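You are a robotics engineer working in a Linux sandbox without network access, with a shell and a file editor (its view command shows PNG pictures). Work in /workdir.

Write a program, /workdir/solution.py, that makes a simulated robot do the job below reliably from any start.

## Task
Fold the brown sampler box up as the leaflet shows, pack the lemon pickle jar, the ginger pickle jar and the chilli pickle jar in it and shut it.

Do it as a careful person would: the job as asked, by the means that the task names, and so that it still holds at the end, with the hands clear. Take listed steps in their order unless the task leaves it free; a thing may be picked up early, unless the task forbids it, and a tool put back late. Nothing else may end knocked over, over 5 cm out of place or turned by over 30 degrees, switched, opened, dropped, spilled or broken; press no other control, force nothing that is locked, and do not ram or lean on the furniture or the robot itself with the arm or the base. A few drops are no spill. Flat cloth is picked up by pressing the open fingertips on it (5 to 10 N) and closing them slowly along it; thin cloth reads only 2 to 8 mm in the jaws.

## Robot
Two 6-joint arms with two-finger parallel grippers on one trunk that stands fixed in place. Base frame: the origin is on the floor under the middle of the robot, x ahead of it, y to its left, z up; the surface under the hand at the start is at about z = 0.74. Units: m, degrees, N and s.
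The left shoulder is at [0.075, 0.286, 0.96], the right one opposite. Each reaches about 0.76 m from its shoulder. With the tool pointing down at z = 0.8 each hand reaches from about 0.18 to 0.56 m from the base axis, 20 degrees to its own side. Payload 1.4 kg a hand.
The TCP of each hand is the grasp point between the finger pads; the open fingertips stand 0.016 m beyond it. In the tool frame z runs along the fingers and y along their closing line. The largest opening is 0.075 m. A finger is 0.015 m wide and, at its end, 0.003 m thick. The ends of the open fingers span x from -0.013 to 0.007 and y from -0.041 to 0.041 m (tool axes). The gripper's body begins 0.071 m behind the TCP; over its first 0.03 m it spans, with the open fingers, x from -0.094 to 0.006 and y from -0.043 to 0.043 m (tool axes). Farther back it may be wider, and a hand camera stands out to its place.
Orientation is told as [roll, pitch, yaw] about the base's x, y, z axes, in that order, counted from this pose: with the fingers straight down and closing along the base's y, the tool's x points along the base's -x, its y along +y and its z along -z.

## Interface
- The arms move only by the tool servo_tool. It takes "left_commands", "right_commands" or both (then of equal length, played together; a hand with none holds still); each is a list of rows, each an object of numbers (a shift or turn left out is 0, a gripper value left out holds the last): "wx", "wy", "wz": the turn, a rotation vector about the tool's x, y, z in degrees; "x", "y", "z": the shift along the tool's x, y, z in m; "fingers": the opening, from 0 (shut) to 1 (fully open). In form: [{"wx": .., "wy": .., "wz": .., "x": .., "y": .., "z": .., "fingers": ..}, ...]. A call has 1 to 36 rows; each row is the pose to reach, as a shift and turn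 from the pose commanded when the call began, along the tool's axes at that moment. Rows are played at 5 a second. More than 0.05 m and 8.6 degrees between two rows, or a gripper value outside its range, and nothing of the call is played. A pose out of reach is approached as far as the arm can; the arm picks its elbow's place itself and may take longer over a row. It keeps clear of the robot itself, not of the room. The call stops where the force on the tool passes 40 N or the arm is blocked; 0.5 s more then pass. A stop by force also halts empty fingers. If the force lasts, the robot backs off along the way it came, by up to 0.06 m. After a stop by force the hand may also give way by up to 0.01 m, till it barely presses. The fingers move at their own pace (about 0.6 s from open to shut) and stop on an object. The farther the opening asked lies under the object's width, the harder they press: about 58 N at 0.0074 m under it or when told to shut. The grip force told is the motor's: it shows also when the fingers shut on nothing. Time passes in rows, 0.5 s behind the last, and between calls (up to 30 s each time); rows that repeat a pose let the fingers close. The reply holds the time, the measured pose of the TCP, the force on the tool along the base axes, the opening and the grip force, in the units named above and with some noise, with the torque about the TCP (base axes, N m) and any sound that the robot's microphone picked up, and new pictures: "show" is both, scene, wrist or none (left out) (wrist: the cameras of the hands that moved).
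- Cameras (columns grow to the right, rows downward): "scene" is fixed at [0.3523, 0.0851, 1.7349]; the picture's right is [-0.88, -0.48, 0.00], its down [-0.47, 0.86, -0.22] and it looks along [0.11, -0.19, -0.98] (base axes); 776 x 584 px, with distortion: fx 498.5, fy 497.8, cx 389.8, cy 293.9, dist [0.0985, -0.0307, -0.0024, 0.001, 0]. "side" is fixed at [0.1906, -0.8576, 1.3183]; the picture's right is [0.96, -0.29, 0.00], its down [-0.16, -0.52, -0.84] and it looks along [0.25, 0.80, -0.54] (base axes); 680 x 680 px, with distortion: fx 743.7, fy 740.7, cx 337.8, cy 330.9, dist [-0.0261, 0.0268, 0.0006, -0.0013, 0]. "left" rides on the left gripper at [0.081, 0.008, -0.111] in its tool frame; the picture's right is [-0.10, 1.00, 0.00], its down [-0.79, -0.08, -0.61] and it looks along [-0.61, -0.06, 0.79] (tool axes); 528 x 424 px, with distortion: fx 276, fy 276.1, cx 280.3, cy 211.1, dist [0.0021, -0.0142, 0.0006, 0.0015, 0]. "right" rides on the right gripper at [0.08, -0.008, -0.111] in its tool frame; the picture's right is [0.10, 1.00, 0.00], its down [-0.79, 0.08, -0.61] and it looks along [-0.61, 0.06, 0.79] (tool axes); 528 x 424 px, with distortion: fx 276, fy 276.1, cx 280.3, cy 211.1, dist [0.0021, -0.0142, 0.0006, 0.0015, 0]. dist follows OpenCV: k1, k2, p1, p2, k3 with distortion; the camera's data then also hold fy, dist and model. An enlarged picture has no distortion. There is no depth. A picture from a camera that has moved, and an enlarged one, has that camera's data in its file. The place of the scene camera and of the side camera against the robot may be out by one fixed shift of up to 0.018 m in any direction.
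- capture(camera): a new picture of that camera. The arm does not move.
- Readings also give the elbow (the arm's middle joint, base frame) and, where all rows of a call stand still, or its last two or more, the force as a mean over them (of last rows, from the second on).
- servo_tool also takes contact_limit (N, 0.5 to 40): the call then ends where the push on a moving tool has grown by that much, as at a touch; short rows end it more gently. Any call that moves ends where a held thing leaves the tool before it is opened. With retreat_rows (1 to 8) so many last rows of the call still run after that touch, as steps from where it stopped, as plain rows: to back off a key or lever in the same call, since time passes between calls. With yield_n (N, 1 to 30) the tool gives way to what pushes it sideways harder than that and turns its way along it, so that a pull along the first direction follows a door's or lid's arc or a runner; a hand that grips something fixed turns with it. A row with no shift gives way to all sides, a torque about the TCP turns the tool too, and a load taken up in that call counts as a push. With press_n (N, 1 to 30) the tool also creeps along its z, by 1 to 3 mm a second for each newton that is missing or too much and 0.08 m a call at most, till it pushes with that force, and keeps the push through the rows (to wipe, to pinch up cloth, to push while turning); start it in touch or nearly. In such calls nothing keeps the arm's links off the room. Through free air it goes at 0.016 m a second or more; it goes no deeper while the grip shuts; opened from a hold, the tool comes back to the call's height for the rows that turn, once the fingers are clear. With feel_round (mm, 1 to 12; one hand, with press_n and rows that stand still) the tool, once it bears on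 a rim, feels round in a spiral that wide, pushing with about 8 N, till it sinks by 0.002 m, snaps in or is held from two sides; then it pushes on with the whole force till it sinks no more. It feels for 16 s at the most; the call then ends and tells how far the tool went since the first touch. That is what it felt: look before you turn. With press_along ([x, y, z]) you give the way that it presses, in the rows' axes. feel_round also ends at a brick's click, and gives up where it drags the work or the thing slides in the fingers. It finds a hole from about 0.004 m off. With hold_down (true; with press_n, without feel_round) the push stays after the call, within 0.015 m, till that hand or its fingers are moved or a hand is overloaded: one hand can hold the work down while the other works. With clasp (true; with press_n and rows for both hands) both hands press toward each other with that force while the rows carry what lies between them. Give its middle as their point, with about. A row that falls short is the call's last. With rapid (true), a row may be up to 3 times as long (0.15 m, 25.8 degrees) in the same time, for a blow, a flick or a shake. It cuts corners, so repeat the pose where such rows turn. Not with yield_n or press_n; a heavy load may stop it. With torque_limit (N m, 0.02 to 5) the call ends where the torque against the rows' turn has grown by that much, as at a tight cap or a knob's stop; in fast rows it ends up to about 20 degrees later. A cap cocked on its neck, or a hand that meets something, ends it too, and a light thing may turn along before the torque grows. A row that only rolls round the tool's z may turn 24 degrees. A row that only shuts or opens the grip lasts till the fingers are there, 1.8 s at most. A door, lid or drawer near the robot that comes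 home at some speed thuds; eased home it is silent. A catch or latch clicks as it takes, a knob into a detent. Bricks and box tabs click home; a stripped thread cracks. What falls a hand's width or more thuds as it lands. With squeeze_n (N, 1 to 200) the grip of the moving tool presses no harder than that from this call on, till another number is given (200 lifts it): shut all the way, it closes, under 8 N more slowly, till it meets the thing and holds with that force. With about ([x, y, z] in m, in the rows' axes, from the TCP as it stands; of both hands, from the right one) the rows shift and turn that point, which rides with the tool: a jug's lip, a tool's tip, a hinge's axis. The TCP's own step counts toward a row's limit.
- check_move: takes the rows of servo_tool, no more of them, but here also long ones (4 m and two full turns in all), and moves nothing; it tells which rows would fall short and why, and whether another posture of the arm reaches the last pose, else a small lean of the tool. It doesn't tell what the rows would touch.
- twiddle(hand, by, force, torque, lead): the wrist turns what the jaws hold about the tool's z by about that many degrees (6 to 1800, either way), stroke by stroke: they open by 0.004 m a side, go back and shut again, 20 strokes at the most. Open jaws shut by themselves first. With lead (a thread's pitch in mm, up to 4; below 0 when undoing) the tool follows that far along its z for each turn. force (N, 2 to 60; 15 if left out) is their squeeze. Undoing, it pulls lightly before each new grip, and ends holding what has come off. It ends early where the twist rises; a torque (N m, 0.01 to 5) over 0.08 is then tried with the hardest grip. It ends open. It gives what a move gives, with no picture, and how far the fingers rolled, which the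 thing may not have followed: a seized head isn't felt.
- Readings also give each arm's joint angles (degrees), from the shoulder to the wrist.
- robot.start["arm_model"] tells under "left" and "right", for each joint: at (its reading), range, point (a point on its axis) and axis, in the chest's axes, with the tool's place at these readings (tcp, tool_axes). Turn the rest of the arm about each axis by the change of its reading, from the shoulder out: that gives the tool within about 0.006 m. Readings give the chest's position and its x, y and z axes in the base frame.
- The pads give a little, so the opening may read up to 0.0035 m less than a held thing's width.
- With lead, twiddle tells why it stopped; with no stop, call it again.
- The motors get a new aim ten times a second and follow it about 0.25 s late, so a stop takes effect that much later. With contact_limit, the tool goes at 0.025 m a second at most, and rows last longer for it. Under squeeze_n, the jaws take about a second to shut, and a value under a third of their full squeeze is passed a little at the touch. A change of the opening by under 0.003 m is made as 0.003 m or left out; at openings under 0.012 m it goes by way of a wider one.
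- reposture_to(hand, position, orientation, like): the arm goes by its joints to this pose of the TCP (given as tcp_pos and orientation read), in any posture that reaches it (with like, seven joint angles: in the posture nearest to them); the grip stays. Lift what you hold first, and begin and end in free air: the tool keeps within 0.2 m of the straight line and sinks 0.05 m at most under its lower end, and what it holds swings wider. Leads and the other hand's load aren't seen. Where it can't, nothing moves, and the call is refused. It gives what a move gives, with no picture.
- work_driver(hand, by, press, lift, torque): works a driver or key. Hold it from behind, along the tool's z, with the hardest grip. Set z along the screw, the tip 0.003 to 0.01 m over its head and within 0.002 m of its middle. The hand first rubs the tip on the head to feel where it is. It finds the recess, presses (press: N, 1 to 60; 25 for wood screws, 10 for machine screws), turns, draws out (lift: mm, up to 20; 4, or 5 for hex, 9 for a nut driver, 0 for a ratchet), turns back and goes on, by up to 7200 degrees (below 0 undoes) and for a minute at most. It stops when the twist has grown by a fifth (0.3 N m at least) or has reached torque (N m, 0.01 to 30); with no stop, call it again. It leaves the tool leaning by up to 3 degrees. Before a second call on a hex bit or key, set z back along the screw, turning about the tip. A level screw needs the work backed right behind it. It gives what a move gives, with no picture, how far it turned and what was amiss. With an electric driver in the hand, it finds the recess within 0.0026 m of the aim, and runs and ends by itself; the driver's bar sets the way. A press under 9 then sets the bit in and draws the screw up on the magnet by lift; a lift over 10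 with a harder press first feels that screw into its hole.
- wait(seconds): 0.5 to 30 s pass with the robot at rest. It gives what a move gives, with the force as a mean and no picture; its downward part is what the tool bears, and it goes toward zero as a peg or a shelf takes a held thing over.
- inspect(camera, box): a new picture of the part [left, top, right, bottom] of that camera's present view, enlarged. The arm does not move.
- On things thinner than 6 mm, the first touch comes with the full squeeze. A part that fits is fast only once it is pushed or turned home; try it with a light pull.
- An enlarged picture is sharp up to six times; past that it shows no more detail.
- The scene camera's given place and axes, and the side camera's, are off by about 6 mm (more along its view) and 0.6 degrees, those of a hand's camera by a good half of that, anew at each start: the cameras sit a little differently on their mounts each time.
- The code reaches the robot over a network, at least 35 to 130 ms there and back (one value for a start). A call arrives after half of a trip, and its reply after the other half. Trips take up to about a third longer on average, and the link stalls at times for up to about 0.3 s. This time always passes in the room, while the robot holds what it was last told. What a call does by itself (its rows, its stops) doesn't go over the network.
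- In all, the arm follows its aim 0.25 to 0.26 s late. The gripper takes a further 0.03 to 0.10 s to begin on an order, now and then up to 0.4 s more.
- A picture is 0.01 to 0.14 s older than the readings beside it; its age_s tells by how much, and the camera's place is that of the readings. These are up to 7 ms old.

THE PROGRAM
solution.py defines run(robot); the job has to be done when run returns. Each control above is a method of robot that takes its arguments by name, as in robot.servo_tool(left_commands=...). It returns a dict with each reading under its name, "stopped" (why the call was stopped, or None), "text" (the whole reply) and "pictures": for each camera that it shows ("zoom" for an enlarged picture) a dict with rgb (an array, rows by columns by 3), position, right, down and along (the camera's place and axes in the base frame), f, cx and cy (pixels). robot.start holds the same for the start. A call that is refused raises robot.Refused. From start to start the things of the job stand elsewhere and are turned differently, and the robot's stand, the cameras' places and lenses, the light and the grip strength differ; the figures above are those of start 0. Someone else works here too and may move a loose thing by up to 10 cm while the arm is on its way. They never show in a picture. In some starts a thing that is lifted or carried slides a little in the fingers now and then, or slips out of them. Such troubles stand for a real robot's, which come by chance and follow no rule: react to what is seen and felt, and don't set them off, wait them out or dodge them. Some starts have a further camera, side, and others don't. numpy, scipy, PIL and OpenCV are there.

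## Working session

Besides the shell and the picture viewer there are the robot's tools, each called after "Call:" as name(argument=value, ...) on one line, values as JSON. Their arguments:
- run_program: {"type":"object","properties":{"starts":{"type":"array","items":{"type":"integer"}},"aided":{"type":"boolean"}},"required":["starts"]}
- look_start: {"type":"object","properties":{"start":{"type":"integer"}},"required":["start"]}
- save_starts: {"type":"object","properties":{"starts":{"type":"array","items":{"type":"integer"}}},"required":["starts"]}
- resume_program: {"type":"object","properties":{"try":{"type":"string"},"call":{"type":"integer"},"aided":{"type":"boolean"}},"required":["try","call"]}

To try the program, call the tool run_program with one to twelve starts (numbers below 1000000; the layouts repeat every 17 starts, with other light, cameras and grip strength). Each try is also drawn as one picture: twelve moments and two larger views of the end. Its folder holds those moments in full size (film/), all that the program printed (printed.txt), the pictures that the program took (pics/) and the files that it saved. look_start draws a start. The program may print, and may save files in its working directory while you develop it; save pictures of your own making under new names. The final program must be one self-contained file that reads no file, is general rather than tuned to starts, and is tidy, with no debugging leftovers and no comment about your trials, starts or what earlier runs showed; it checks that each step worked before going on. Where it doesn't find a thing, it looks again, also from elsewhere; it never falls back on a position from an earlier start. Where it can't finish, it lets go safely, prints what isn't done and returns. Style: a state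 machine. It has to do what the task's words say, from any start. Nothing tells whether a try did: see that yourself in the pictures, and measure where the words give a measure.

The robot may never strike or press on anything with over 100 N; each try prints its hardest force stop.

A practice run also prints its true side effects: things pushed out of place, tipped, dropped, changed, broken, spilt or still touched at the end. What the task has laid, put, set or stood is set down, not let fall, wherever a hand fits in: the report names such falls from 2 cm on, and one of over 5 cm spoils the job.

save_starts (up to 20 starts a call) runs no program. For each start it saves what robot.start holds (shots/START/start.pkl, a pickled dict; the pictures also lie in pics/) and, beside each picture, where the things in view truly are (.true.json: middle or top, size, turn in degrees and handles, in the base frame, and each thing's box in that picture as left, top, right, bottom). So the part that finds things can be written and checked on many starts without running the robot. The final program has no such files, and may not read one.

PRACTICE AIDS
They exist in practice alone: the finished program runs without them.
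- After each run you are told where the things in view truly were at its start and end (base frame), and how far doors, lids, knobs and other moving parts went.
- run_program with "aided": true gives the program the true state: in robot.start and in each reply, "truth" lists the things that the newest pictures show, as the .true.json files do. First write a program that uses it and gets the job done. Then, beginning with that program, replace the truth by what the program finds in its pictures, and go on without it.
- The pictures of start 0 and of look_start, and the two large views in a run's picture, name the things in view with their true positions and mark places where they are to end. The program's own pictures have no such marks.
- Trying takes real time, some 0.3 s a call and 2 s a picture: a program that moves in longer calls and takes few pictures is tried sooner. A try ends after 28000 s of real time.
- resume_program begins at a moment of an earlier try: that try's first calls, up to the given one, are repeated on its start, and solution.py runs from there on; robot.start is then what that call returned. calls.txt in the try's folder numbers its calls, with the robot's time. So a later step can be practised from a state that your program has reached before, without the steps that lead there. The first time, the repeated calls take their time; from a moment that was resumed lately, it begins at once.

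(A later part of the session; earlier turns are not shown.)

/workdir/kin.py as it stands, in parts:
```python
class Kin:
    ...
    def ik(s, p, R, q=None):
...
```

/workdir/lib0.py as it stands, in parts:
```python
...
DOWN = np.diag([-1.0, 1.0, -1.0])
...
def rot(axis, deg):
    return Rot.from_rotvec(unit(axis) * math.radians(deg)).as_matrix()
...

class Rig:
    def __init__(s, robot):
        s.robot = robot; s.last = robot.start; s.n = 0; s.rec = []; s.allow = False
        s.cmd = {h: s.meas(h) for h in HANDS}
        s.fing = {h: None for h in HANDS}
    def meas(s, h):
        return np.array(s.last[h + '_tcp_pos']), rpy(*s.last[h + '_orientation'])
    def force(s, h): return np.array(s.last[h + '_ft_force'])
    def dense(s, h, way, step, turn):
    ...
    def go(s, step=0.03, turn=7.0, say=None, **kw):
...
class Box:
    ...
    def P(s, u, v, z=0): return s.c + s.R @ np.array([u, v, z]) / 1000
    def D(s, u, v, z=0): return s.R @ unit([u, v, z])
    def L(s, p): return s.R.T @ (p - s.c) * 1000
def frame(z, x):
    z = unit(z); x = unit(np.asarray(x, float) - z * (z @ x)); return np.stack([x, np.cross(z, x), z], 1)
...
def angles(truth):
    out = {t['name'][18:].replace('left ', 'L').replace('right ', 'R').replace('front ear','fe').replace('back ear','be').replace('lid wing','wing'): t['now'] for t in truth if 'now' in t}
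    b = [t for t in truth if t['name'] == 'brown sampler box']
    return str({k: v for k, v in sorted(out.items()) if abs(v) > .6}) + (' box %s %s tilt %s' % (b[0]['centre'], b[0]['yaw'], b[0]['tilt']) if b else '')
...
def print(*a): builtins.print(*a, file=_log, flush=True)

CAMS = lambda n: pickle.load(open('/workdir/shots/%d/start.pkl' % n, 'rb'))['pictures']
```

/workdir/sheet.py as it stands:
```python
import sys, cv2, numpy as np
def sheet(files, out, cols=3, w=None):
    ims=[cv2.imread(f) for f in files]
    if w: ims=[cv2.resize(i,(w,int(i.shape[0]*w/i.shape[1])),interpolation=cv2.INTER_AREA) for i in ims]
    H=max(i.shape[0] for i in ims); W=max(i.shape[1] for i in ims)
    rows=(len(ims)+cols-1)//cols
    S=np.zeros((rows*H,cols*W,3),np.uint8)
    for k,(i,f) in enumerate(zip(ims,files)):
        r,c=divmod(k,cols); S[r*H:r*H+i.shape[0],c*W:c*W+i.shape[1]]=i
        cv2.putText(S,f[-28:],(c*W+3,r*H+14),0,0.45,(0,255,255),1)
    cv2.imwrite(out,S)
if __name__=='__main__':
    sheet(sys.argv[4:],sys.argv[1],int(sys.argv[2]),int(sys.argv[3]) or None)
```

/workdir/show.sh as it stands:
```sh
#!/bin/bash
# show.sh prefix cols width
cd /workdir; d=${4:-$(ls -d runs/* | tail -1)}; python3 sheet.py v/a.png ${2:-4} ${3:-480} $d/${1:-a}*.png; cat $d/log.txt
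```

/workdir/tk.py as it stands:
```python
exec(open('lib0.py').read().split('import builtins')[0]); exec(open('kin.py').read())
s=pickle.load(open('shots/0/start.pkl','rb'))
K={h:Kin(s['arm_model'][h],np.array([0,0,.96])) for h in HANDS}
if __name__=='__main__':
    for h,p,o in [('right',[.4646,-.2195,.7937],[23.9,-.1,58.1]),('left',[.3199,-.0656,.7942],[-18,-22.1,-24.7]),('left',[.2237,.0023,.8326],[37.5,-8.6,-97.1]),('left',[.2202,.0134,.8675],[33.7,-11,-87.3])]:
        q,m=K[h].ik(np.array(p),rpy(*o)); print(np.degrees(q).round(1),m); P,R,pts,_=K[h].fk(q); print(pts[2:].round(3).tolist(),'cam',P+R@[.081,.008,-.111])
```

View /workdir/v/a.png

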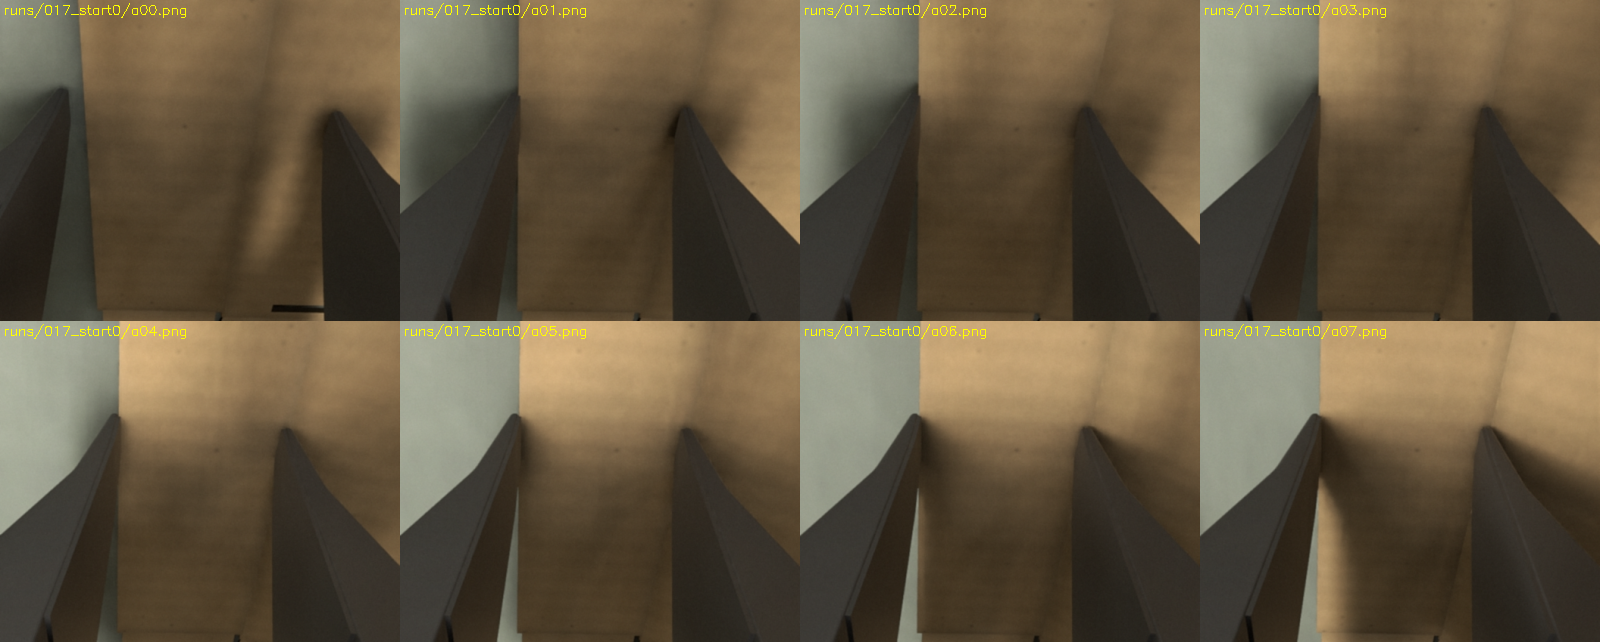

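```bash
cd /workdir
cat > e5.py <<'E'
def run(robot):
    g=Rig(robot); g.cams=CAMS(0); B=g.B=Box(robot.capture(camera='scene')['truth'])
    k=[0]
    def look(name,box=(130,90,430,330)):
        out=robot.inspect(camera='right',box=list(box)); cv2.imwrite('a%02d.png'%k[0],out['pictures']['zoom']['rgb'][:,:,::-1])
        l=g.last; p,R=g.meas('right'); z=B.R.T@R[:,2]
        print('  >>',k[0],name,angles(out['truth']),'w',l['right_width'],'grip',l['right_grip_force'],'T',np.round(B.R.T@np.array(l['right_torque']),2),'lean %.1f'%np.degrees(np.arctan2(z[1],-z[2]))); k[0]+=1
    s=-1
    def Rof(lam): return frame(B.D(0,-s*math.sin(math.radians(lam)),-math.cos(math.radians(lam))),B.D(-1,0,0))
    def pose(vin,zin,lam,w,u=0,wc=None):
        R=Rof(lam); out=R[:,1]*np.sign(R[:,1]@B.D(0,s,0))
        return (B.P(u,s*vin,zin)+out*w/2000-R[:,2]*.016,R,(w if wc is None else wc)/75)
    def arc(e,w,r=22):
        R=Rof(90-e); a=math.radians(e)
        return (B.P(0,s*(81.5+r*math.cos(a)),1.5+r*math.sin(a))-R[:,2]*.016,R,w/75)
    g.go(right=[pose(72,-12,-45,45,wc=0)],say='lift'); look('lift')
    g.go(right=[pose(80,3,-45,55),pose(80,30,-45,55)],say='off'); look('off')
    g.go(right=[pose(110,55,35,40)],say='turn'); look('turn')
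    g.go(right=[pose(89,26,35,40),pose(89,26,35,40)],step=.015,say='in'); look('in')
    g.go(right=[arc(55,20),arc(55,0),arc(55,0)],squeeze_n=30,say='pinch'); look('pinch')
    e=55
    for top,back in ((100,70),(120,82),(135,92),(150,100)):
        g.go(right=[arc(x,0) for x in np.linspace(e,top,int(abs(top-e)/7)+2)],say='bend'); look('bent')
        g.go(right=[arc(x,0) for x in np.linspace(top,back,int(abs(top-back)/7)+2)]+[arc(back,36)],say='back'); look('free')
        robot.wait(seconds=8); look('waited'); e=back
        if top<150: g.go(right=[arc(e,0),arc(e,0)],say='pinch')
'''
E
sed -i "s/^'''$//" e5.py; cat lib0.py e5.py > solution.py
```

```text
(no output)
```

Call:
resume_program(try="017_start0", call=18, aided=true)

```text
start 0: the program crashed; ended at 23 s after 6 calls; force stops 0; side effects: none; picture: runs/018_start0/film.png
truly, at the start (base frame, m): brown sampler box middle [0.341, -0.12, 0.741], turned 148.0 degrees; lemon pickle jar middle [0.472, 0.058, 0.76], turned 74.0 degrees; brown sampler box inside top [0.34, -0.122, 0.743], turned 148.0 degrees; ginger pickle jar middle [0.641, -0.131, 0.76], turned -167.0 degrees; chilli pickle jar middle [0.616, 0.123, 0.76], turned -70.0 degrees; brown sampler box back wall middle [0.282, -0.215, 0.741], turned to -0.0 degrees (shut 90.0, open 0.0); brown sampler box left back ear middle [0.372, -0.27, 0.741], turned to 0.0 degrees (shut 90.0, open 0.0); brown sampler box left side middle [0.431, -0.176, 0.741], turned to 0.0 degrees (shut 90.0, open 0.0); brown sampler box lid middle [0.226, -0.305, 0.741], turned to 0.0 degrees (shut 90.0, open 0.0); brown sampler box right back ear middle [0.192, -0.158, 0.741], turned to 0.0 degrees (shut 90.0, open 0.0); brown sampler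 box left lid wing middle [0.306, -0.358, 0.741], turned to 0.0 degrees (shut 90.0, open 0.0); brown sampler box right front ear middle [0.31, 0.031, 0.741], turned to -0.0 degrees (shut 90.0, open 0.0); brown sampler box right side middle [0.25, -0.064, 0.741], turned to 0.0 degrees (shut 90.0, open 0.0); brown sampler box front wall middle [0.399, -0.026, 0.741], turned to -0.0 degrees (shut 90.0, open 0.0); brown sampler box left front ear middle [0.49, -0.081, 0.741], turned to -0.0 degrees (shut 90.0, open 0.0); brown sampler box right lid wing middle [0.143, -0.257, 0.741], turned to 0.0 degrees (shut 90.0, open 0.0)
truly, at the end (base frame, m): brown sampler box middle [0.343, -0.123, 0.741], turned 148.0 degrees; lemon pickle jar middle [0.472, 0.058, 0.76], turned 74.0 degrees; brown sampler box inside top [0.342, -0.124, 0.743], turned 148.0 degrees; ginger pickle jar middle [0.641, -0.131, 0.76], turned -167.0 degrees; chilli pickle jar middle [0.616, 0.123, 0.76], turned -70.0 degrees; brown sampler box left side middle [0.432, -0.177, 0.75], turned to 20.4 degrees (shut 90.0, open 0.0); brown sampler box left front ear middle [0.491, -0.081, 0.75], turned to 0.0 degrees (shut 90.0, open 0.0); brown sampler box left back ear middle [0.374, -0.272, 0.75], turned to 0.1 degrees (shut 90.0, open 0.0); brown sampler box front wall middle [0.401, -0.028, 0.742], turned to 0.0 degrees (shut 90.0, open 0.0); brown sampler box back wall middle [0.284, -0.217, 0.742], turned to 0.1 degrees (shut 90.0, open 0.0); brown sampler box wall top middle [0.415, -0.004, 0.742], turned to -0.0 degrees (shut 90.0, open 0.0); brown sampler box inner wall middle [0.43, 0.019, 0.742], turned to -0.0 degrees (shut 90.0, open 0.0); brown sampler box left lid wing middle [0.309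, -0.361, 0.742], turned to 0.0 degrees (shut 90.0, open 0.0); brown sampler box right side middle [0.252, -0.067, 0.742], turned to 0.0 degrees (shut 90.0, open 0.0); brown sampler box lid middle [0.229, -0.308, 0.742], turned to -0.1 degrees (shut 90.0, open 0.0); brown sampler box right front ear middle [0.311, 0.029, 0.742], turned to 0.0 degrees (shut 90.0, open 0.0)
truly, parts that move: brown sampler box back wall turns from 90 (shut) to 0 (open) degrees: -0 at the start, -0 to 0.2 on the way, 0.1 at the end; brown sampler box left back ear turns from 90 (shut) to 0 (open) degrees: 0 at the start, 0 to 0.1 on the way, 0.1 at the end; brown sampler box left side turns from 90 (shut) to 0 (open) degrees: 0 at the start, 0 to 53.5 on the way, 20.4 at the end; brown sampler box lid turns from 90 (shut) to 0 (open) degrees: 0 at the start, -0.1 to 0 on the way, -0.1 at the end; brown sampler box right back ear turns from 90 (shut) to 0 (open) degrees: 0 at the start, 0 to 0.1 on the way, 0.1 at the end; brown sampler box left lid wing turns from 90 (shut) to 0 (open) degrees: 0 at the start, 0 to 0 on the way, 0 at the end; brown sampler box right front ear turns from 90 (shut) to 0 (open) degrees: -0 at the start, -0 to -0 on the way, 0 at the end; brown sampler box right side turns from 90 (shut) to 0 (open) degrees: 0 at the start, 0 to 0 on the way, 0 at the end
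Traceback (most recent call last):
  File "solution.py", line 121, in run
    g.go(right=[pose(110,55,35,40)],say='turn'); look('turn')
    ~~~~^^^^^^^^^^^^^^^^^^^^^^^^^^^^^^^^^^^^^^^
  File "solution.py", line 60, in go
    if bad and not s.allow: raise RuntimeError('move fell short')
                            ^^^^^^^^^^^^^^^^^^^^^^^^^^^^^^^^^^^^^
RuntimeError: move fell short
```

```bash
cd /workdir && ./show.sh a 6 300
```

```text
lift     t19 r tip[ -2.3 -93.   19.9] err[-1.9 -4.1 14.9] rot5.5 F[ 0. 13. 30.]
  >> 0 lift {'Lside': 53.5} box [0.343, -0.123, 0.741] 148.0 tilt 0 w 0.0449 grip 21.9 T [ 0.82 -0.25 -0.15] lean -50.4
off      t20 r tip[  0.7 -93.9  34.4] err[  0.4   5.  -14.5] rot3.0 F[ 2. -1. -3.]
  >> 1 off {'Lside': 20.4} box [0.343, -0.123, 0.741] 148.0 tilt 0 w 0.0548 grip 0.3 T [-0.09 -0.02 -0.04] lean -42.2
   ! ['right hand out of reach, approached as far as the arm can: row 12 (row 12: joint 4 at its end (1 is at the shoulder); short by 0.006 m and 7.0 degrees)']
```

View /workdir/v/a.png

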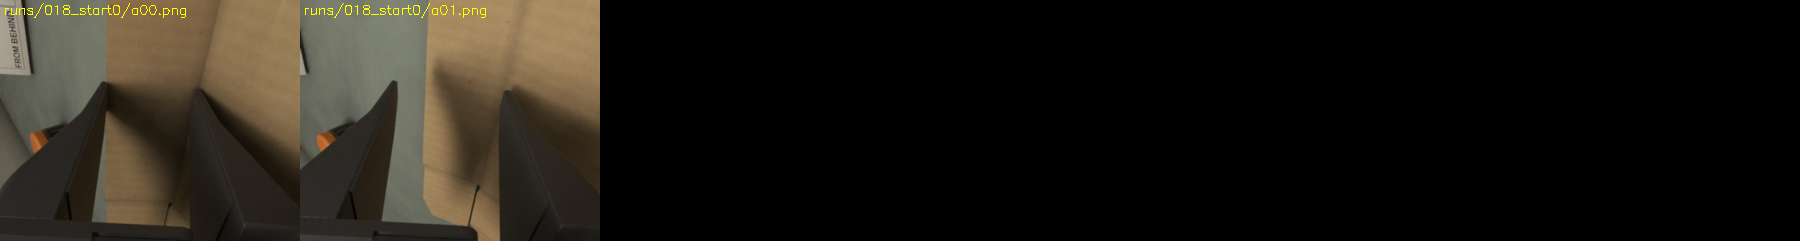

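```bash
cd /workdir && cat runs/018_start0/calls.txt | tail -8; cat > t1.py <<'E'
exec(open('tk.py').read().split("if __name__")[0])
class B: pass
c=np.array([.343,-.123,.74]); RB=rot([0,0,1],58)
for s in (-1,1):
  for pitch in (0,10,20,30):
    ms=[]
    for e in (55,90,120,135,150):
        R=RB@rot([1,0,0],-s*(90-e))@rot([0,1,0],-pitch)@DOWN; a=math.radians(e)
        p=c+RB@np.array([0,s*(81.5+22*math.cos(a)),1.5+22*math.sin(a)])/1000-R[:,2]*.016
        q,m=K['right'].ik(p,R); ms.append(round(m))
    print(s,pitch,ms,np.round(RB.T@R[:,2],2))
E
python3 t1.py
```

```text
17 17.1 s servo_tool
18 17.2 s inspect
19 17.4 s capture
20 18.6 s servo_tool
21 18.8 s inspect
22 19.9 s servo_tool
23 20.0 s inspect
24 23.2 s servo_tool
-1 0 [-2, 44, 60, 45, 29] [ 0.   -0.87 -0.5 ]
-1 10 [12, 57, 49, 44, 33] [ 0.17 -0.85 -0.49]
-1 20 [25, 59, 38, 33, 31] [ 0.34 -0.81 -0.47]
-1 30 [38, 50, 29, 24, 12] [ 0.5  -0.75 -0.43]
1 0 [53, 53, 37, 23, 3] [-0.    0.87 -0.5 ]
1 10 [50, 50, 50, 36, 16] [ 0.17  0.85 -0.49]
1 20 [38, 39, 53, 41, 30] [ 0.34  0.81 -0.47]
1 30 [26, 28, 42, 36, 26] [ 0.5   0.75 -0.43]
```

```bash
cd /workdir && python3 - <<'E'
s=open('e5.py').read()
s=s.replace("def Rof(lam): return frame(B.D(0,-s*math.sin(math.radians(lam)),-math.cos(math.radians(lam))),B.D(-1,0,0))","def Rof(lam): return B.R@rot([1,0,0],-s*lam)@rot([0,1,0],-15)@DOWN")
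s=s.replace("""    g.go(right=[pose(72,-12,-45,45,wc=0)],say='lift'); look('lift')
    g.go(right=[pose(80,3,-45,55),pose(80,30,-45,55)],say='off'); look('off')
""","")
open('e5.py','w').write(s)
l=open('lib0.py').read()
l=l.replace("            if bad and not s.allow: raise RuntimeError('move fell short')","            if bad and not s.allow: raise Short()")
l=l.replace("class Rig:","class Short(Exception): pass\nclass Rig:")
l+='''
def run(robot):
    try: main(robot)
    except Short: print('MOVE FELL SHORT')
'''
open('lib0.py','w').write(l)
E
sed -i 's/^def run/def main/' e5.py; cat lib0.py e5.py > solution.py
```

```text
(no output)
```

Call:
resume_program(try="018_start0", call=22, aided=true)

```text
start 0: the program ran to its end; ended at 31 s after 8 calls; force stops 0; side effects: none; picture: runs/019_start0/film.png
truly, at the start (base frame, m): brown sampler box middle [0.341, -0.12, 0.741], turned 148.0 degrees; lemon pickle jar middle [0.472, 0.058, 0.76], turned 74.0 degrees; brown sampler box inside top [0.34, -0.122, 0.743], turned 148.0 degrees; ginger pickle jar middle [0.641, -0.131, 0.76], turned -167.0 degrees; chilli pickle jar middle [0.616, 0.123, 0.76], turned -70.0 degrees; brown sampler box back wall middle [0.282, -0.215, 0.741], turned to -0.0 degrees (shut 90.0, open 0.0); brown sampler box left back ear middle [0.372, -0.27, 0.741], turned to 0.0 degrees (shut 90.0, open 0.0); brown sampler box left side middle [0.431, -0.176, 0.741], turned to 0.0 degrees (shut 90.0, open 0.0); brown sampler box lid middle [0.226, -0.305, 0.741], turned to 0.0 degrees (shut 90.0, open 0.0); brown sampler box right back ear middle [0.192, -0.158, 0.741], turned to 0.0 degrees (shut 90.0, open 0.0); brown sampler box left lid wing middle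 [0.306, -0.358, 0.741], turned to 0.0 degrees (shut 90.0, open 0.0); brown sampler box right front ear middle [0.31, 0.031, 0.741], turned to -0.0 degrees (shut 90.0, open 0.0); brown sampler box right side middle [0.25, -0.064, 0.741], turned to 0.0 degrees (shut 90.0, open 0.0); brown sampler box front wall middle [0.399, -0.026, 0.741], turned to -0.0 degrees (shut 90.0, open 0.0); brown sampler box left front ear middle [0.49, -0.081, 0.741], turned to -0.0 degrees (shut 90.0, open 0.0); brown sampler box right lid wing middle [0.143, -0.257, 0.741], turned to 0.0 degrees (shut 90.0, open 0.0)
truly, at the end (base frame, m): brown sampler box middle [0.301, -0.103, 0.741], turned 153.0 degrees; lemon pickle jar middle [0.472, 0.058, 0.76], turned 74.0 degrees; brown sampler box inside top [0.301, -0.105, 0.743], turned 153.0 degrees; ginger pickle jar middle [0.641, -0.131, 0.76], turned -167.0 degrees; chilli pickle jar middle [0.616, 0.123, 0.76], turned -70.0 degrees; brown sampler box left side middle [0.394, -0.152, 0.75], turned to 19.3 degrees (shut 90.0, open 0.0); brown sampler box left back ear middle [0.343, -0.25, 0.75], turned to 0.1 degrees (shut 90.0, open 0.0); brown sampler box left front ear middle [0.446, -0.052, 0.75], turned to -0.0 degrees (shut 90.0, open 0.0); brown sampler box back wall middle [0.25, -0.202, 0.741], turned to 0.0 degrees (shut 90.0, open 0.0); brown sampler box front wall middle [0.353, -0.005, 0.742], turned to 0.3 degrees (shut 90.0, open 0.0); brown sampler box wall top middle [0.365, 0.02, 0.742], turned to -0.0 degrees (shut 90.0, open 0.0); brown sampler box left lid wing middle [0.285, -0.343, 0.742], turned to 0.1 degrees (shut 90.0, open 0.0); brown sampler box inner wall middle [0.378, 0.044, 0.742], turned to -0.0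 degrees (shut 90.0, open 0.0); brown sampler box right side middle [0.207, -0.054, 0.742], turned to 0.1 degrees (shut 90.0, open 0.0); brown sampler box lid middle [0.201, -0.296, 0.741], turned to -0.0 degrees (shut 90.0, open 0.0); brown sampler box right back ear middle [0.156, -0.153, 0.742], turned to 0.1 degrees (shut 90.0, open 0.0)
truly, parts that move: brown sampler box back wall turns from 90 (shut) to 0 (open) degrees: -0 at the start, -0 to 0.2 on the way, 0 at the end; brown sampler box left back ear turns from 90 (shut) to 0 (open) degrees: 0 at the start, 0 to 0.1 on the way, 0.1 at the end; brown sampler box left side turns from 90 (shut) to 0 (open) degrees: 0 at the start, 0 to 53.5 on the way, 19.3 at the end; brown sampler box lid turns from 90 (shut) to 0 (open) degrees: 0 at the start, -0.1 to 0 on the way, -0 at the end; brown sampler box right back ear turns from 90 (shut) to 0 (open) degrees: 0 at the start, 0 to 0.1 on the way, 0.1 at the end; brown sampler box left lid wing turns from 90 (shut) to 0 (open) degrees: 0 at the start, 0 to 0.1 on the way, 0.1 at the end; brown sampler box right front ear turns from 90 (shut) to 0 (open) degrees: -0 at the start, -0 to -0 on the way, 0 at the end; brown sampler box right side turns from 90 (shut) to 0 (open) degrees: 0 at the start, 0 to 0.1 on the way, 0.1 at the end
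```

```bash
cd /workdir && ./show.sh a 5 340
```

```text
turn     t23 r tip[  -0.5 -125.8   42. ] err[-0.7  0.5 -1.6] rot0.8 F[-2.  4.  2.]
  >> 0 turn {'Lside': 20.4} box [0.343, -0.123, 0.741] 148.0 tilt 0 w 0.0399 grip 0.0 T [-0.07  0.05  0.02] lean 35.4
in       t25 r tip[  -0.3 -104.1   13.8] err[-0.5  1.1 -0.9] rot1.0 F[ 4. -7.  2.]
  >> 1 in {'Lside': 20.4} box [0.343, -0.123, 0.741] 148.0 tilt 0 w 0.0399 grip 0.0 T [-0.05  0.14  0.05] lean 35.8
pinch    t28 r tip[  0.5 -89.8  21.3] err[0.3 4.1 1.5] rot1.4 F[ 2. -4.  1.]
  >> 2 pinch {'Lside': 27.3} box [0.317, -0.109, 0.741] 151.0 tilt 0 w 0.0033 grip 30.0 T [ 0.11 -0.    0.08] lean 36.1
   ! ['stopped in row 8 (right hand): the held thing left the tool; the commanded pose is now the measured one']
MOVE FELL SHORT
```

View /workdir/v/a.png

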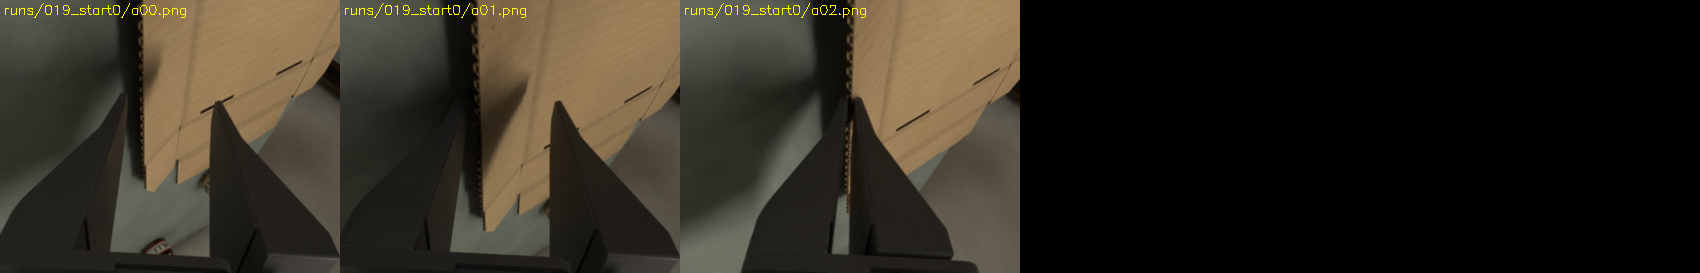

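```bash
cd /workdir && cat > e6.py <<'E'
def main(robot):
    g=Rig(robot); g.cams=CAMS(0); B=g.B=Box(robot.capture(camera='scene')['truth'])
    k=[0]
    def look(name,box=(130,90,430,330)):
        out=robot.inspect(camera='right',box=list(box)); cv2.imwrite('a%02d.png'%k[0],out['pictures']['zoom']['rgb'][:,:,::-1])
        l=g.last; p,R=g.meas('right'); z=B.R.T@R[:,2]
        print('  >>',k[0],name,angles(out['truth']),'w',l['right_width'],'grip',l['right_grip_force'],'T',np.round(B.R.T@np.array(l['right_torque']),2),'lean %.1f'%np.degrees(np.arctan2(z[1],-z[2]))); k[0]+=1
    s=-1
    def Rof(lam): return B.R@rot([1,0,0],-s*lam)@DOWN
    def pose(vin,zin,lam,w,u=0,wc=None):
        R=Rof(lam); out=R[:,1]*np.sign(R[:,1]@B.D(0,s,0))
        return (B.P(u,s*vin,zin)+out*w/2000-R[:,2]*.016,R,(w if wc is None else wc)/75)
    def inner():
        p,R=g.meas('right'); out=R[:,1]*np.sign(R[:,1]@B.D(0,s,0)); w=g.last['right_width']
        return s*B.L(p+R[:,2]*.016-out*w/2)[1], w*1000
    g.go(right=[pose(58,12,3,75),pose(58,6,3,75)],say='down')
    g.go(right=[pose(58,0,3,75),pose(58,-8,2.5,75),pose(58,-12,2.0,75)],say='press')
    g.go(right=[pose(63,-12,2.0,75,wc=0)],squeeze_n=26,say='squeeze'); look('squeeze')
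    for stage in range(5):
        vin,w=inner(); print('inner',vin,w)
        if w<8: break
        g.go(right=[pose(vin,z,lam,w,wc=0) for z,lam in ((-12,-3),(-10,-11),(-8,-19),(-7,-27),(-7,-35),(-7,-43),(-7,-50))],turn=8.5,say='lift'); look('lift')
        g.go(right=[pose(vin,-7,-50,58)]+[pose(vin,-7,lam,58) for lam in (-42,-34,-26,-18,-10,-3,1)],turn=8.5,say='back'); look('back')
        g.go(right=[pose(vin,-10,1,w-8,wc=0),pose(vin,-10,1,w-8,wc=0)],squeeze_n=30,say='squeeze'); look('squeeze')
E
cat lib0.py e6.py > solution.py
```

```text
(no output)
```

Call:
resume_program(try="015_start0", call=2, aided=true)

```text
start 0: the program ran to its end; ended at 40 s after 35 calls; force stops 0; side effects: sampler left side is still touched; picture: runs/020_start0/film.png
truly, at the start (base frame, m): brown sampler box middle [0.341, -0.12, 0.741], turned 148.0 degrees; lemon pickle jar middle [0.472, 0.058, 0.76], turned 74.0 degrees; brown sampler box inside top [0.34, -0.122, 0.743], turned 148.0 degrees; ginger pickle jar middle [0.641, -0.131, 0.76], turned -167.0 degrees; chilli pickle jar middle [0.616, 0.123, 0.76], turned -70.0 degrees; brown sampler box back wall middle [0.282, -0.215, 0.741], turned to -0.0 degrees (shut 90.0, open 0.0); brown sampler box left back ear middle [0.372, -0.27, 0.741], turned to 0.0 degrees (shut 90.0, open 0.0); brown sampler box left side middle [0.431, -0.176, 0.741], turned to 0.0 degrees (shut 90.0, open 0.0); brown sampler box lid middle [0.226, -0.305, 0.741], turned to 0.0 degrees (shut 90.0, open 0.0); brown sampler box right back ear middle [0.192, -0.158, 0.741], turned to 0.0 degrees (shut 90.0, open 0.0); brown sampler box left lid wing middle [0.306, -0.358, 0.741], turned to 0.0 degrees (shut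 90.0, open 0.0); brown sampler box right front ear middle [0.31, 0.031, 0.741], turned to -0.0 degrees (shut 90.0, open 0.0); brown sampler box right side middle [0.25, -0.064, 0.741], turned to 0.0 degrees (shut 90.0, open 0.0); brown sampler box front wall middle [0.399, -0.026, 0.741], turned to -0.0 degrees (shut 90.0, open 0.0); brown sampler box left front ear middle [0.49, -0.081, 0.741], turned to -0.0 degrees (shut 90.0, open 0.0); brown sampler box right lid wing middle [0.143, -0.257, 0.741], turned to 0.0 degrees (shut 90.0, open 0.0)
truly, at the end (base frame, m): brown sampler box middle [0.367, -0.134, 0.741], turned 145.0 degrees; lemon pickle jar middle [0.472, 0.058, 0.76], turned 74.0 degrees; brown sampler box inside top [0.366, -0.135, 0.743], turned 145.0 degrees; ginger pickle jar middle [0.641, -0.131, 0.76], turned -167.0 degrees; chilli pickle jar middle [0.616, 0.123, 0.76], turned -70.0 degrees; brown sampler box left side middle [0.454, -0.194, 0.741], turned to -0.1 degrees (shut 90.0, open 0.0); brown sampler box left back ear middle [0.391, -0.285, 0.742], turned to 0.9 degrees (shut 90.0, open 0.0); brown sampler box left front ear middle [0.518, -0.102, 0.742], turned to 0.5 degrees (shut 90.0, open 0.0); brown sampler box front wall middle [0.43, -0.043, 0.742], turned to 0.1 degrees (shut 90.0, open 0.0); brown sampler box back wall middle [0.304, -0.226, 0.742], turned to 0.0 degrees (shut 90.0, open 0.0); brown sampler box wall top middle [0.446, -0.02, 0.742], turned to -0.0 degrees (shut 90.0, open 0.0); brown sampler box inner wall middle [0.462, 0.003, 0.742], turned to -0.0 degrees (shut 90.0, open 0.0); brown sampler box right side middle [0.28, -0.074, 0.742], turned to 0.1 degrees (shut 90.0, open 0.0); brown sampler box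 left lid wing middle [0.32, -0.37, 0.742], turned to 0.2 degrees (shut 90.0, open 0.0); brown sampler box lid middle [0.243, -0.313, 0.742], turned to -0.0 degrees (shut 90.0, open 0.0); brown sampler box right back ear middle [0.217, -0.165, 0.742], turned to 0.1 degrees (shut 90.0, open 0.0)
truly, parts that move: brown sampler box back wall turns from 90 (shut) to 0 (open) degrees: -0 at the start, -0 to 0.2 on the way, 0 at the end; brown sampler box left back ear turns from 90 (shut) to 0 (open) degrees: 0 at the start, 0 to 0.9 on the way, 0.9 at the end; brown sampler box left side turns from 90 (shut) to 0 (open) degrees: 0 at the start, -0.1 to 0.7 on the way, -0.1 at the end; brown sampler box lid turns from 90 (shut) to 0 (open) degrees: 0 at the start, -0.2 to 0 on the way, -0 at the end; brown sampler box right back ear turns from 90 (shut) to 0 (open) degrees: 0 at the start, 0 to 0.1 on the way, 0.1 at the end; brown sampler box left lid wing turns from 90 (shut) to 0 (open) degrees: 0 at the start, 0 to 0.2 on the way, 0.2 at the end; brown sampler box right front ear turns from 90 (shut) to 0 (open) degrees: -0 at the start, -0 to -0 on the way, 0 at the end; brown sampler box right side turns from 90 (shut) to 0 (open) degrees: 0 at the start, 0 to 0.2 on the way, 0.1 at the end
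```

```bash
cd /workdir && ./show.sh a 5 340
```

```text
down     t4 r tip[ -0.  -94.    3.3] err[ 0.1  1.3 -0.7] rot0.6 F[ 1. -0.  0.]
press    t5 r tip[ -1.8 -94.7  -2. ] err[-1.6  0.8 11.3] rot0.9 F[ 3.  1. 23.]
squeeze  t7 r tip[ -2.4 -99.7  -1.6] err[-2.2  0.7 11.7] rot1.1 F[ 2. -2. 21.]
  >> 0 squeeze {} box [0.342, -0.121, 0.741] 148.0 tilt 0 w 0.0571 grip 13.2 T [ 0.64 -0.07  0.13] lean 2.1
inner 71.18439176932655 57.1
lift     t9 r tip[ -0.6 -88.9  15.8] err[-0.6  0.6  0.9] rot0.3 F[-1.  1.  2.]
  >> 1 lift {} box [0.344, -0.122, 0.742] 148.0 tilt 0 w 0.0198 grip 0.0 T [0.08 0.08 0.04] lean -49.8
back     t12 r tip[   0.6 -111.7    1.4] err[  0.7 -10.7   8.9] rot2.9 F[ 3. -4. 17.]
  >> 2 back {} box [0.344, -0.122, 0.741] 148.0 tilt 0 w 0.0574 grip 0.0 T [0.43 0.05 0.01] lean -1.7
squeeze  t14 r tip[  -1.5 -100.2    0.3] err[-1.3 -4.1 10.7] rot1.4 F[ 3. -1. 25.]
  >> 3 squeeze {} box [0.344, -0.122, 0.742] 148.0 tilt 0 w 0.0185 grip 7.4 T [ 0.05 -0.06  0.01] lean -0.2
inner 90.93418566813236 18.5
lift     t17 r tip[ -2.  -99.    6.2] err[-1.9 -1.8  5.8] rot1.6 F[0. 1. 5.]
  >> 4 lift {} box [0.347, -0.123, 0.741] 147.0 tilt 0 w 0.0 grip 0.3 T [0.02 0.01 0.  ] lean -51.5
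back     t19 r tip[  -0.4 -130.     1.3] err[-0.2 -9.3  8.8] rot2.9 F[ 0. -1. 16.]
  >> 5 back {} box [0.347, -0.123, 0.741] 147.0 tilt 0 w 0.0571 grip 0.1 T [ 0.37 -0.04 -0.03] lean -1.7
squeeze  t21 r tip[  -0.7 -110.4    0.5] err[ -0.4 -13.2  10.6] rot3.9 F[-0. -2. 21.]
  >> 6 squeeze {} box [0.347, -0.123, 0.741] 147.0 tilt 0 w 0.0182 grip 0.1 T [ 0.17 -0.09  0.03] lean -2.6
inner 101.34008464374014 18.2
lift     t23 r tip[  -1.7 -109.1    6. ] err[-1.5 -1.7  5.7] rot1.7 F[-0.  1.  6.]
  >> 7 lift {} box [0.352, -0.126, 0.741] 147.0 tilt 0 w 0.0 grip 44.6 T [0.04 0.03 0.02] lean -51.5
back     t26 r tip[  -0.6 -140.9    1.3] err[-0.4 -9.9  8.8] rot2.8 F[-1. -1. 16.]
  >> 8 back {} box [0.352, -0.126, 0.741] 147.0 tilt 0 w 0.0581 grip 0.1 T [ 0.36  0.   -0.02] lean -1.6
squeeze  t27 r tip[  -1.  -125.7    0.7] err[ -0.7 -18.   10.8] rot4.8 F[ 3. -6. 19.]
  >> 9 squeeze {} box [0.352, -0.126, 0.742] 147.0 tilt 0 w 0.0304 grip 0.0 T [ 0.37 -0.08 -0.04] lean -3.5
inner 110.5443013054703 30.4
lift     t29 r tip[  -0.5 -120.9    6.9] err[-0.4 -0.6  2.2] rot0.7 F[-1.  1.  4.]
  >> 10 lift {'Lbe': 0.7} box [0.359, -0.13, 0.741] 146.0 tilt 0 w 0.0 grip 33.9 T [0.05 0.04 0.01] lean -50.4
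back     t32 r tip[   0.3 -151.3    1.3] err[  0.3 -10.9   8.8] rot3.2 F[-1. -2. 16.]
  >> 11 back {'Lbe': 0.7} box [0.359, -0.13, 0.741] 146.0 tilt 0 w 0.0574 grip 0.0 T [ 0.37 -0.02 -0.05] lean -2.0
squeeze  t33 r tip[   0.6 -140.1    1.3] err[  0.8 -17.1  11.5] rot4.5 F[ 4. -1. 19.]
  >> 12 squeeze {'Lbe': 0.7} box [0.359, -0.13, 0.741] 146.0 tilt 0 w 0.037 grip 0.1 T [ 0.19 -0.21  0.05] lean -3.3
inner 121.60492366805917 37.0
lift     t35 r tip[   0.2 -133.1    7.4] err[0.2 0.4 0.2] rot0.1 F[1. 0. 1.]
  >> 13 lift {'Lbe': 0.7} box [0.366, -0.134, 0.741] 145.0 tilt 0 w 0.0 grip 44.4 T [0.05 0.01 0.  ] lean -50.0
back     t37 r tip[   0.1 -162.3    1.3] err[  0.2 -11.    8.8] rot2.8 F[-2. -2. 15.]
  >> 14 back {'Lbe': 0.7} box [0.366, -0.134, 0.741] 145.0 tilt 0 w 0.0581 grip 0.0 T [ 0.3  -0.03 -0.07] lean -1.6
squeeze  t40 r tip[  -1.3 -141.2    0.2] err[-1.1 -4.7 10.5] rot1.6 F[ 1. -0. 16.]
  >> 15 squeeze {'Lbe': 0.9} box [0.367, -0.134, 0.742] 145.0 tilt 0 w 0.003 grip 3.2 T [ 0.07 -0.09 -0.01] lean -0.3
```

View /workdir/v/a.png

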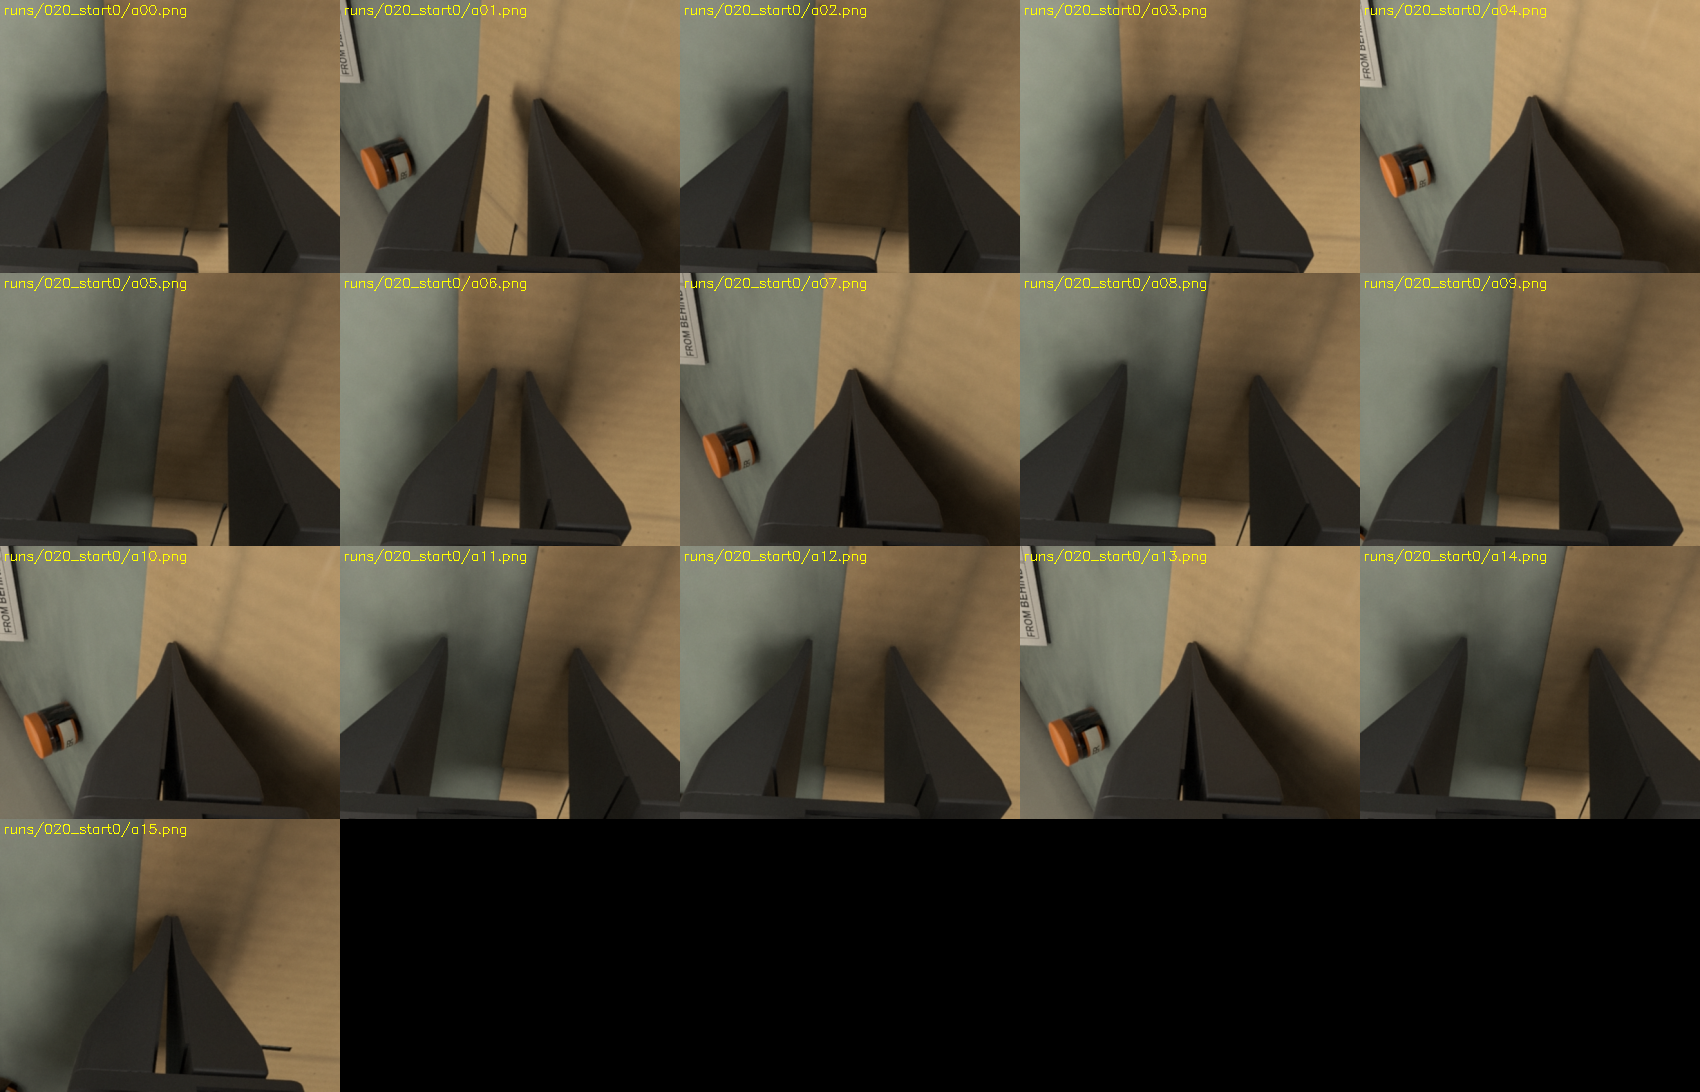

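```bash
cd /workdir && python3 - <<'E'
s=open('e6.py').read()
a=s.index("    g.go(right=[pose(63,-12")
s=s[:a]+'''    def squeeze(n):
        for i in range(4):
            w0=g.last['right_width']
            g.go(right=[(None,None,0)],squeeze_n=n); print('   sq',g.last['time'],g.last['right_width'],g.last['right_grip_force'])
            if g.last['right_grip_force']>.75*n and abs(g.last['right_width']-w0)<.002: break
    g.go(right=[pose(68,-12,2,66),pose(76,-12,2,55)],say='close'); look('close')
    squeeze(26); look('squeeze')
    for stage in range(5):
        vin,w=inner(); print('inner',vin,w)
        if w<8 or vin>90: break
        g.go(right=[pose(vin,z,lam,w,wc=0) for z,lam in ((-12,-3),(-11,-11),(-10,-19),(-9,-27),(-8,-35),(-8,-43),(-8,-50))],turn=8.5,say='lift'); look('lift')
        if g.last['right_width']<w/1000-.01: break
        g.go(right=[pose(vin,-8,-50,58)]+[pose(vin,-8,lam,58) for lam in (-42,-34,-26,-18,-10,-3,1)],turn=8.5,say='back'); look('back')
        g.go(right=[pose(vin,-10,1,w-4,wc=w+2)],say='close'); squeeze(30); look('squeeze')
'''
open('e6.py','w').write(s)
E
cat lib0.py e6.py > solution.py
```

```text
(no output)
```

Call:
resume_program(try="015_start0", call=2, aided=true)

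```text
start 0: the program ran to its end; ended at 17 s after 10 calls; force stops 0; side effects: none; picture: runs/021_start0/film.png
truly, at the start (base frame, m): brown sampler box middle [0.341, -0.12, 0.741], turned 148.0 degrees; lemon pickle jar middle [0.472, 0.058, 0.76], turned 74.0 degrees; brown sampler box inside top [0.34, -0.122, 0.743], turned 148.0 degrees; ginger pickle jar middle [0.641, -0.131, 0.76], turned -167.0 degrees; chilli pickle jar middle [0.616, 0.123, 0.76], turned -70.0 degrees; brown sampler box back wall middle [0.282, -0.215, 0.741], turned to -0.0 degrees (shut 90.0, open 0.0); brown sampler box left back ear middle [0.372, -0.27, 0.741], turned to 0.0 degrees (shut 90.0, open 0.0); brown sampler box left side middle [0.431, -0.176, 0.741], turned to 0.0 degrees (shut 90.0, open 0.0); brown sampler box lid middle [0.226, -0.305, 0.741], turned to 0.0 degrees (shut 90.0, open 0.0); brown sampler box right back ear middle [0.192, -0.158, 0.741], turned to 0.0 degrees (shut 90.0, open 0.0); brown sampler box left lid wing middle [0.306, -0.358, 0.741], turned to 0.0 degrees (shut 90.0, open 0.0); brown sampler box right front ear middle [0.31, 0.031, 0.741], turned to -0.0 degrees (shut 90.0, open 0.0); brown sampler box right side middle [0.25, -0.064, 0.741], turned to 0.0 degrees (shut 90.0, open 0.0); brown sampler box front wall middle [0.399, -0.026, 0.741], turned to -0.0 degrees (shut 90.0, open 0.0); brown sampler box left front ear middle [0.49, -0.081, 0.741], turned to -0.0 degrees (shut 90.0, open 0.0); brown sampler box right lid wing middle [0.143, -0.257, 0.741], turned to 0.0 degrees (shut 90.0, open 0.0)
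truly, at the end (base frame, m): brown sampler box middle [0.35, -0.126, 0.741], turned 148.0 degrees; lemon pickle jar middle [0.472, 0.058, 0.76], turned 74.0 degrees; brown sampler box inside top [0.349, -0.128, 0.743], turned 148.0 degrees; ginger pickle jar middle [0.641, -0.131, 0.76], turned -167.0 degrees; chilli pickle jar middle [0.616, 0.123, 0.76], turned -70.0 degrees; brown sampler box left side middle [0.44, -0.183, 0.745], turned to 7.7 degrees (shut 90.0, open 0.0); brown sampler box left back ear middle [0.38, -0.276, 0.745], turned to 0.3 degrees (shut 90.0, open 0.0); brown sampler box left front ear middle [0.5, -0.088, 0.745], turned to 0.1 degrees (shut 90.0, open 0.0); brown sampler box back wall middle [0.291, -0.22, 0.742], turned to 0.0 degrees (shut 90.0, open 0.0); brown sampler box front wall middle [0.41, -0.032, 0.742], turned to 0.2 degrees (shut 90.0, open 0.0); brown sampler box wall top middle [0.425, -0.009, 0.742], turned to -0.0 degrees (shut 90.0, open 0.0); brown sampler box right side middle [0.261, -0.069, 0.742], turned to 0.1 degrees (shut 90.0, open 0.0); brown sampler box inner wall middle [0.439, 0.014, 0.742], turned to -0.0 degrees (shut 90.0, open 0.0); brown sampler box right back ear middle [0.201, -0.163, 0.742], turned to 0.4 degrees (shut 90.0, open 0.0); brown sampler box right front ear middle [0.321, 0.025, 0.742], turned to 0.0 degrees (shut 90.0, open 0.0); brown sampler box left lid wing middle [0.313, -0.364, 0.742], turned to 0.1 degrees (shut 90.0, open 0.0)
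truly, parts that move: brown sampler box back wall turns from 90 (shut) to 0 (open) degrees: -0 at the start, -0 to 0.1 on the way, 0 at the end; brown sampler box left back ear turns from 90 (shut) to 0 (open) degrees: 0 at the start, 0 to 0.3 on the way, 0.3 at the end; brown sampler box left side turns from 90 (shut) to 0 (open) degrees: 0 at the start, 0 to 7.7 on the way, 7.7 at the end; brown sampler box lid turns from 90 (shut) to 0 (open) degrees: 0 at the start, -0.1 to 0 on the way, -0.1 at the end; brown sampler box right back ear turns from 90 (shut) to 0 (open) degrees: 0 at the start, 0 to 0.4 on the way, 0.4 at the end; brown sampler box left lid wing turns from 90 (shut) to 0 (open) degrees: 0 at the start, 0 to 0.1 on the way, 0.1 at the end; brown sampler box right front ear turns from 90 (shut) to 0 (open) degrees: -0 at the start, -0 to -0 on the way, 0 at the end; brown sampler box right side turns from 90 (shut) to 0 (open) degrees: 0 at the start, 0 to 0.1 on the way, 0.1 at the end
```

```bash
cd /workdir && ./show.sh a 6 280
```

```text
down     t4 r tip[ -0.4 -94.7   3.4] err[-0.3  0.6 -0.6] rot0.5 F[-1.  1.  1.]
press    t5 r tip[ -2.5 -95.1  -2.1] err[-2.2  0.5 11.2] rot1.1 F[ 2.  0. 24.]
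close    t6 r tip[  -2.4 -100.1   -1.6] err[-2.1  3.3 11.4] rot1.2 F[ 4.  1. 22.]
  >> 0 close {} box [0.34, -0.12, 0.741] 148.0 tilt 0 w 0.0551 grip 2.8 T [-0.15 -0.07  0.23] lean 2.4
   sq 12.3 0.0452 21.2
   sq 13.2 0.0452 21.3
  >> 1 squeeze {} box [0.34, -0.12, 0.741] 148.0 tilt 0 w 0.0452 grip 21.3 T [ 0.52 -0.08  0.08] lean 2.3
inner 81.52196089999605 45.199999999999996
lift     t17 r tip[ -0.8 -95.2  10.4] err[-0.8  0.9  1. ] rot0.4 F[-3. -1.  2.]
  >> 2 lift {'Lside': 7.7} box [0.35, -0.126, 0.741] 148.0 tilt 0 w 0.0 grip 5.1 T [-0.03 -0.02  0.03] lean -50.3
```

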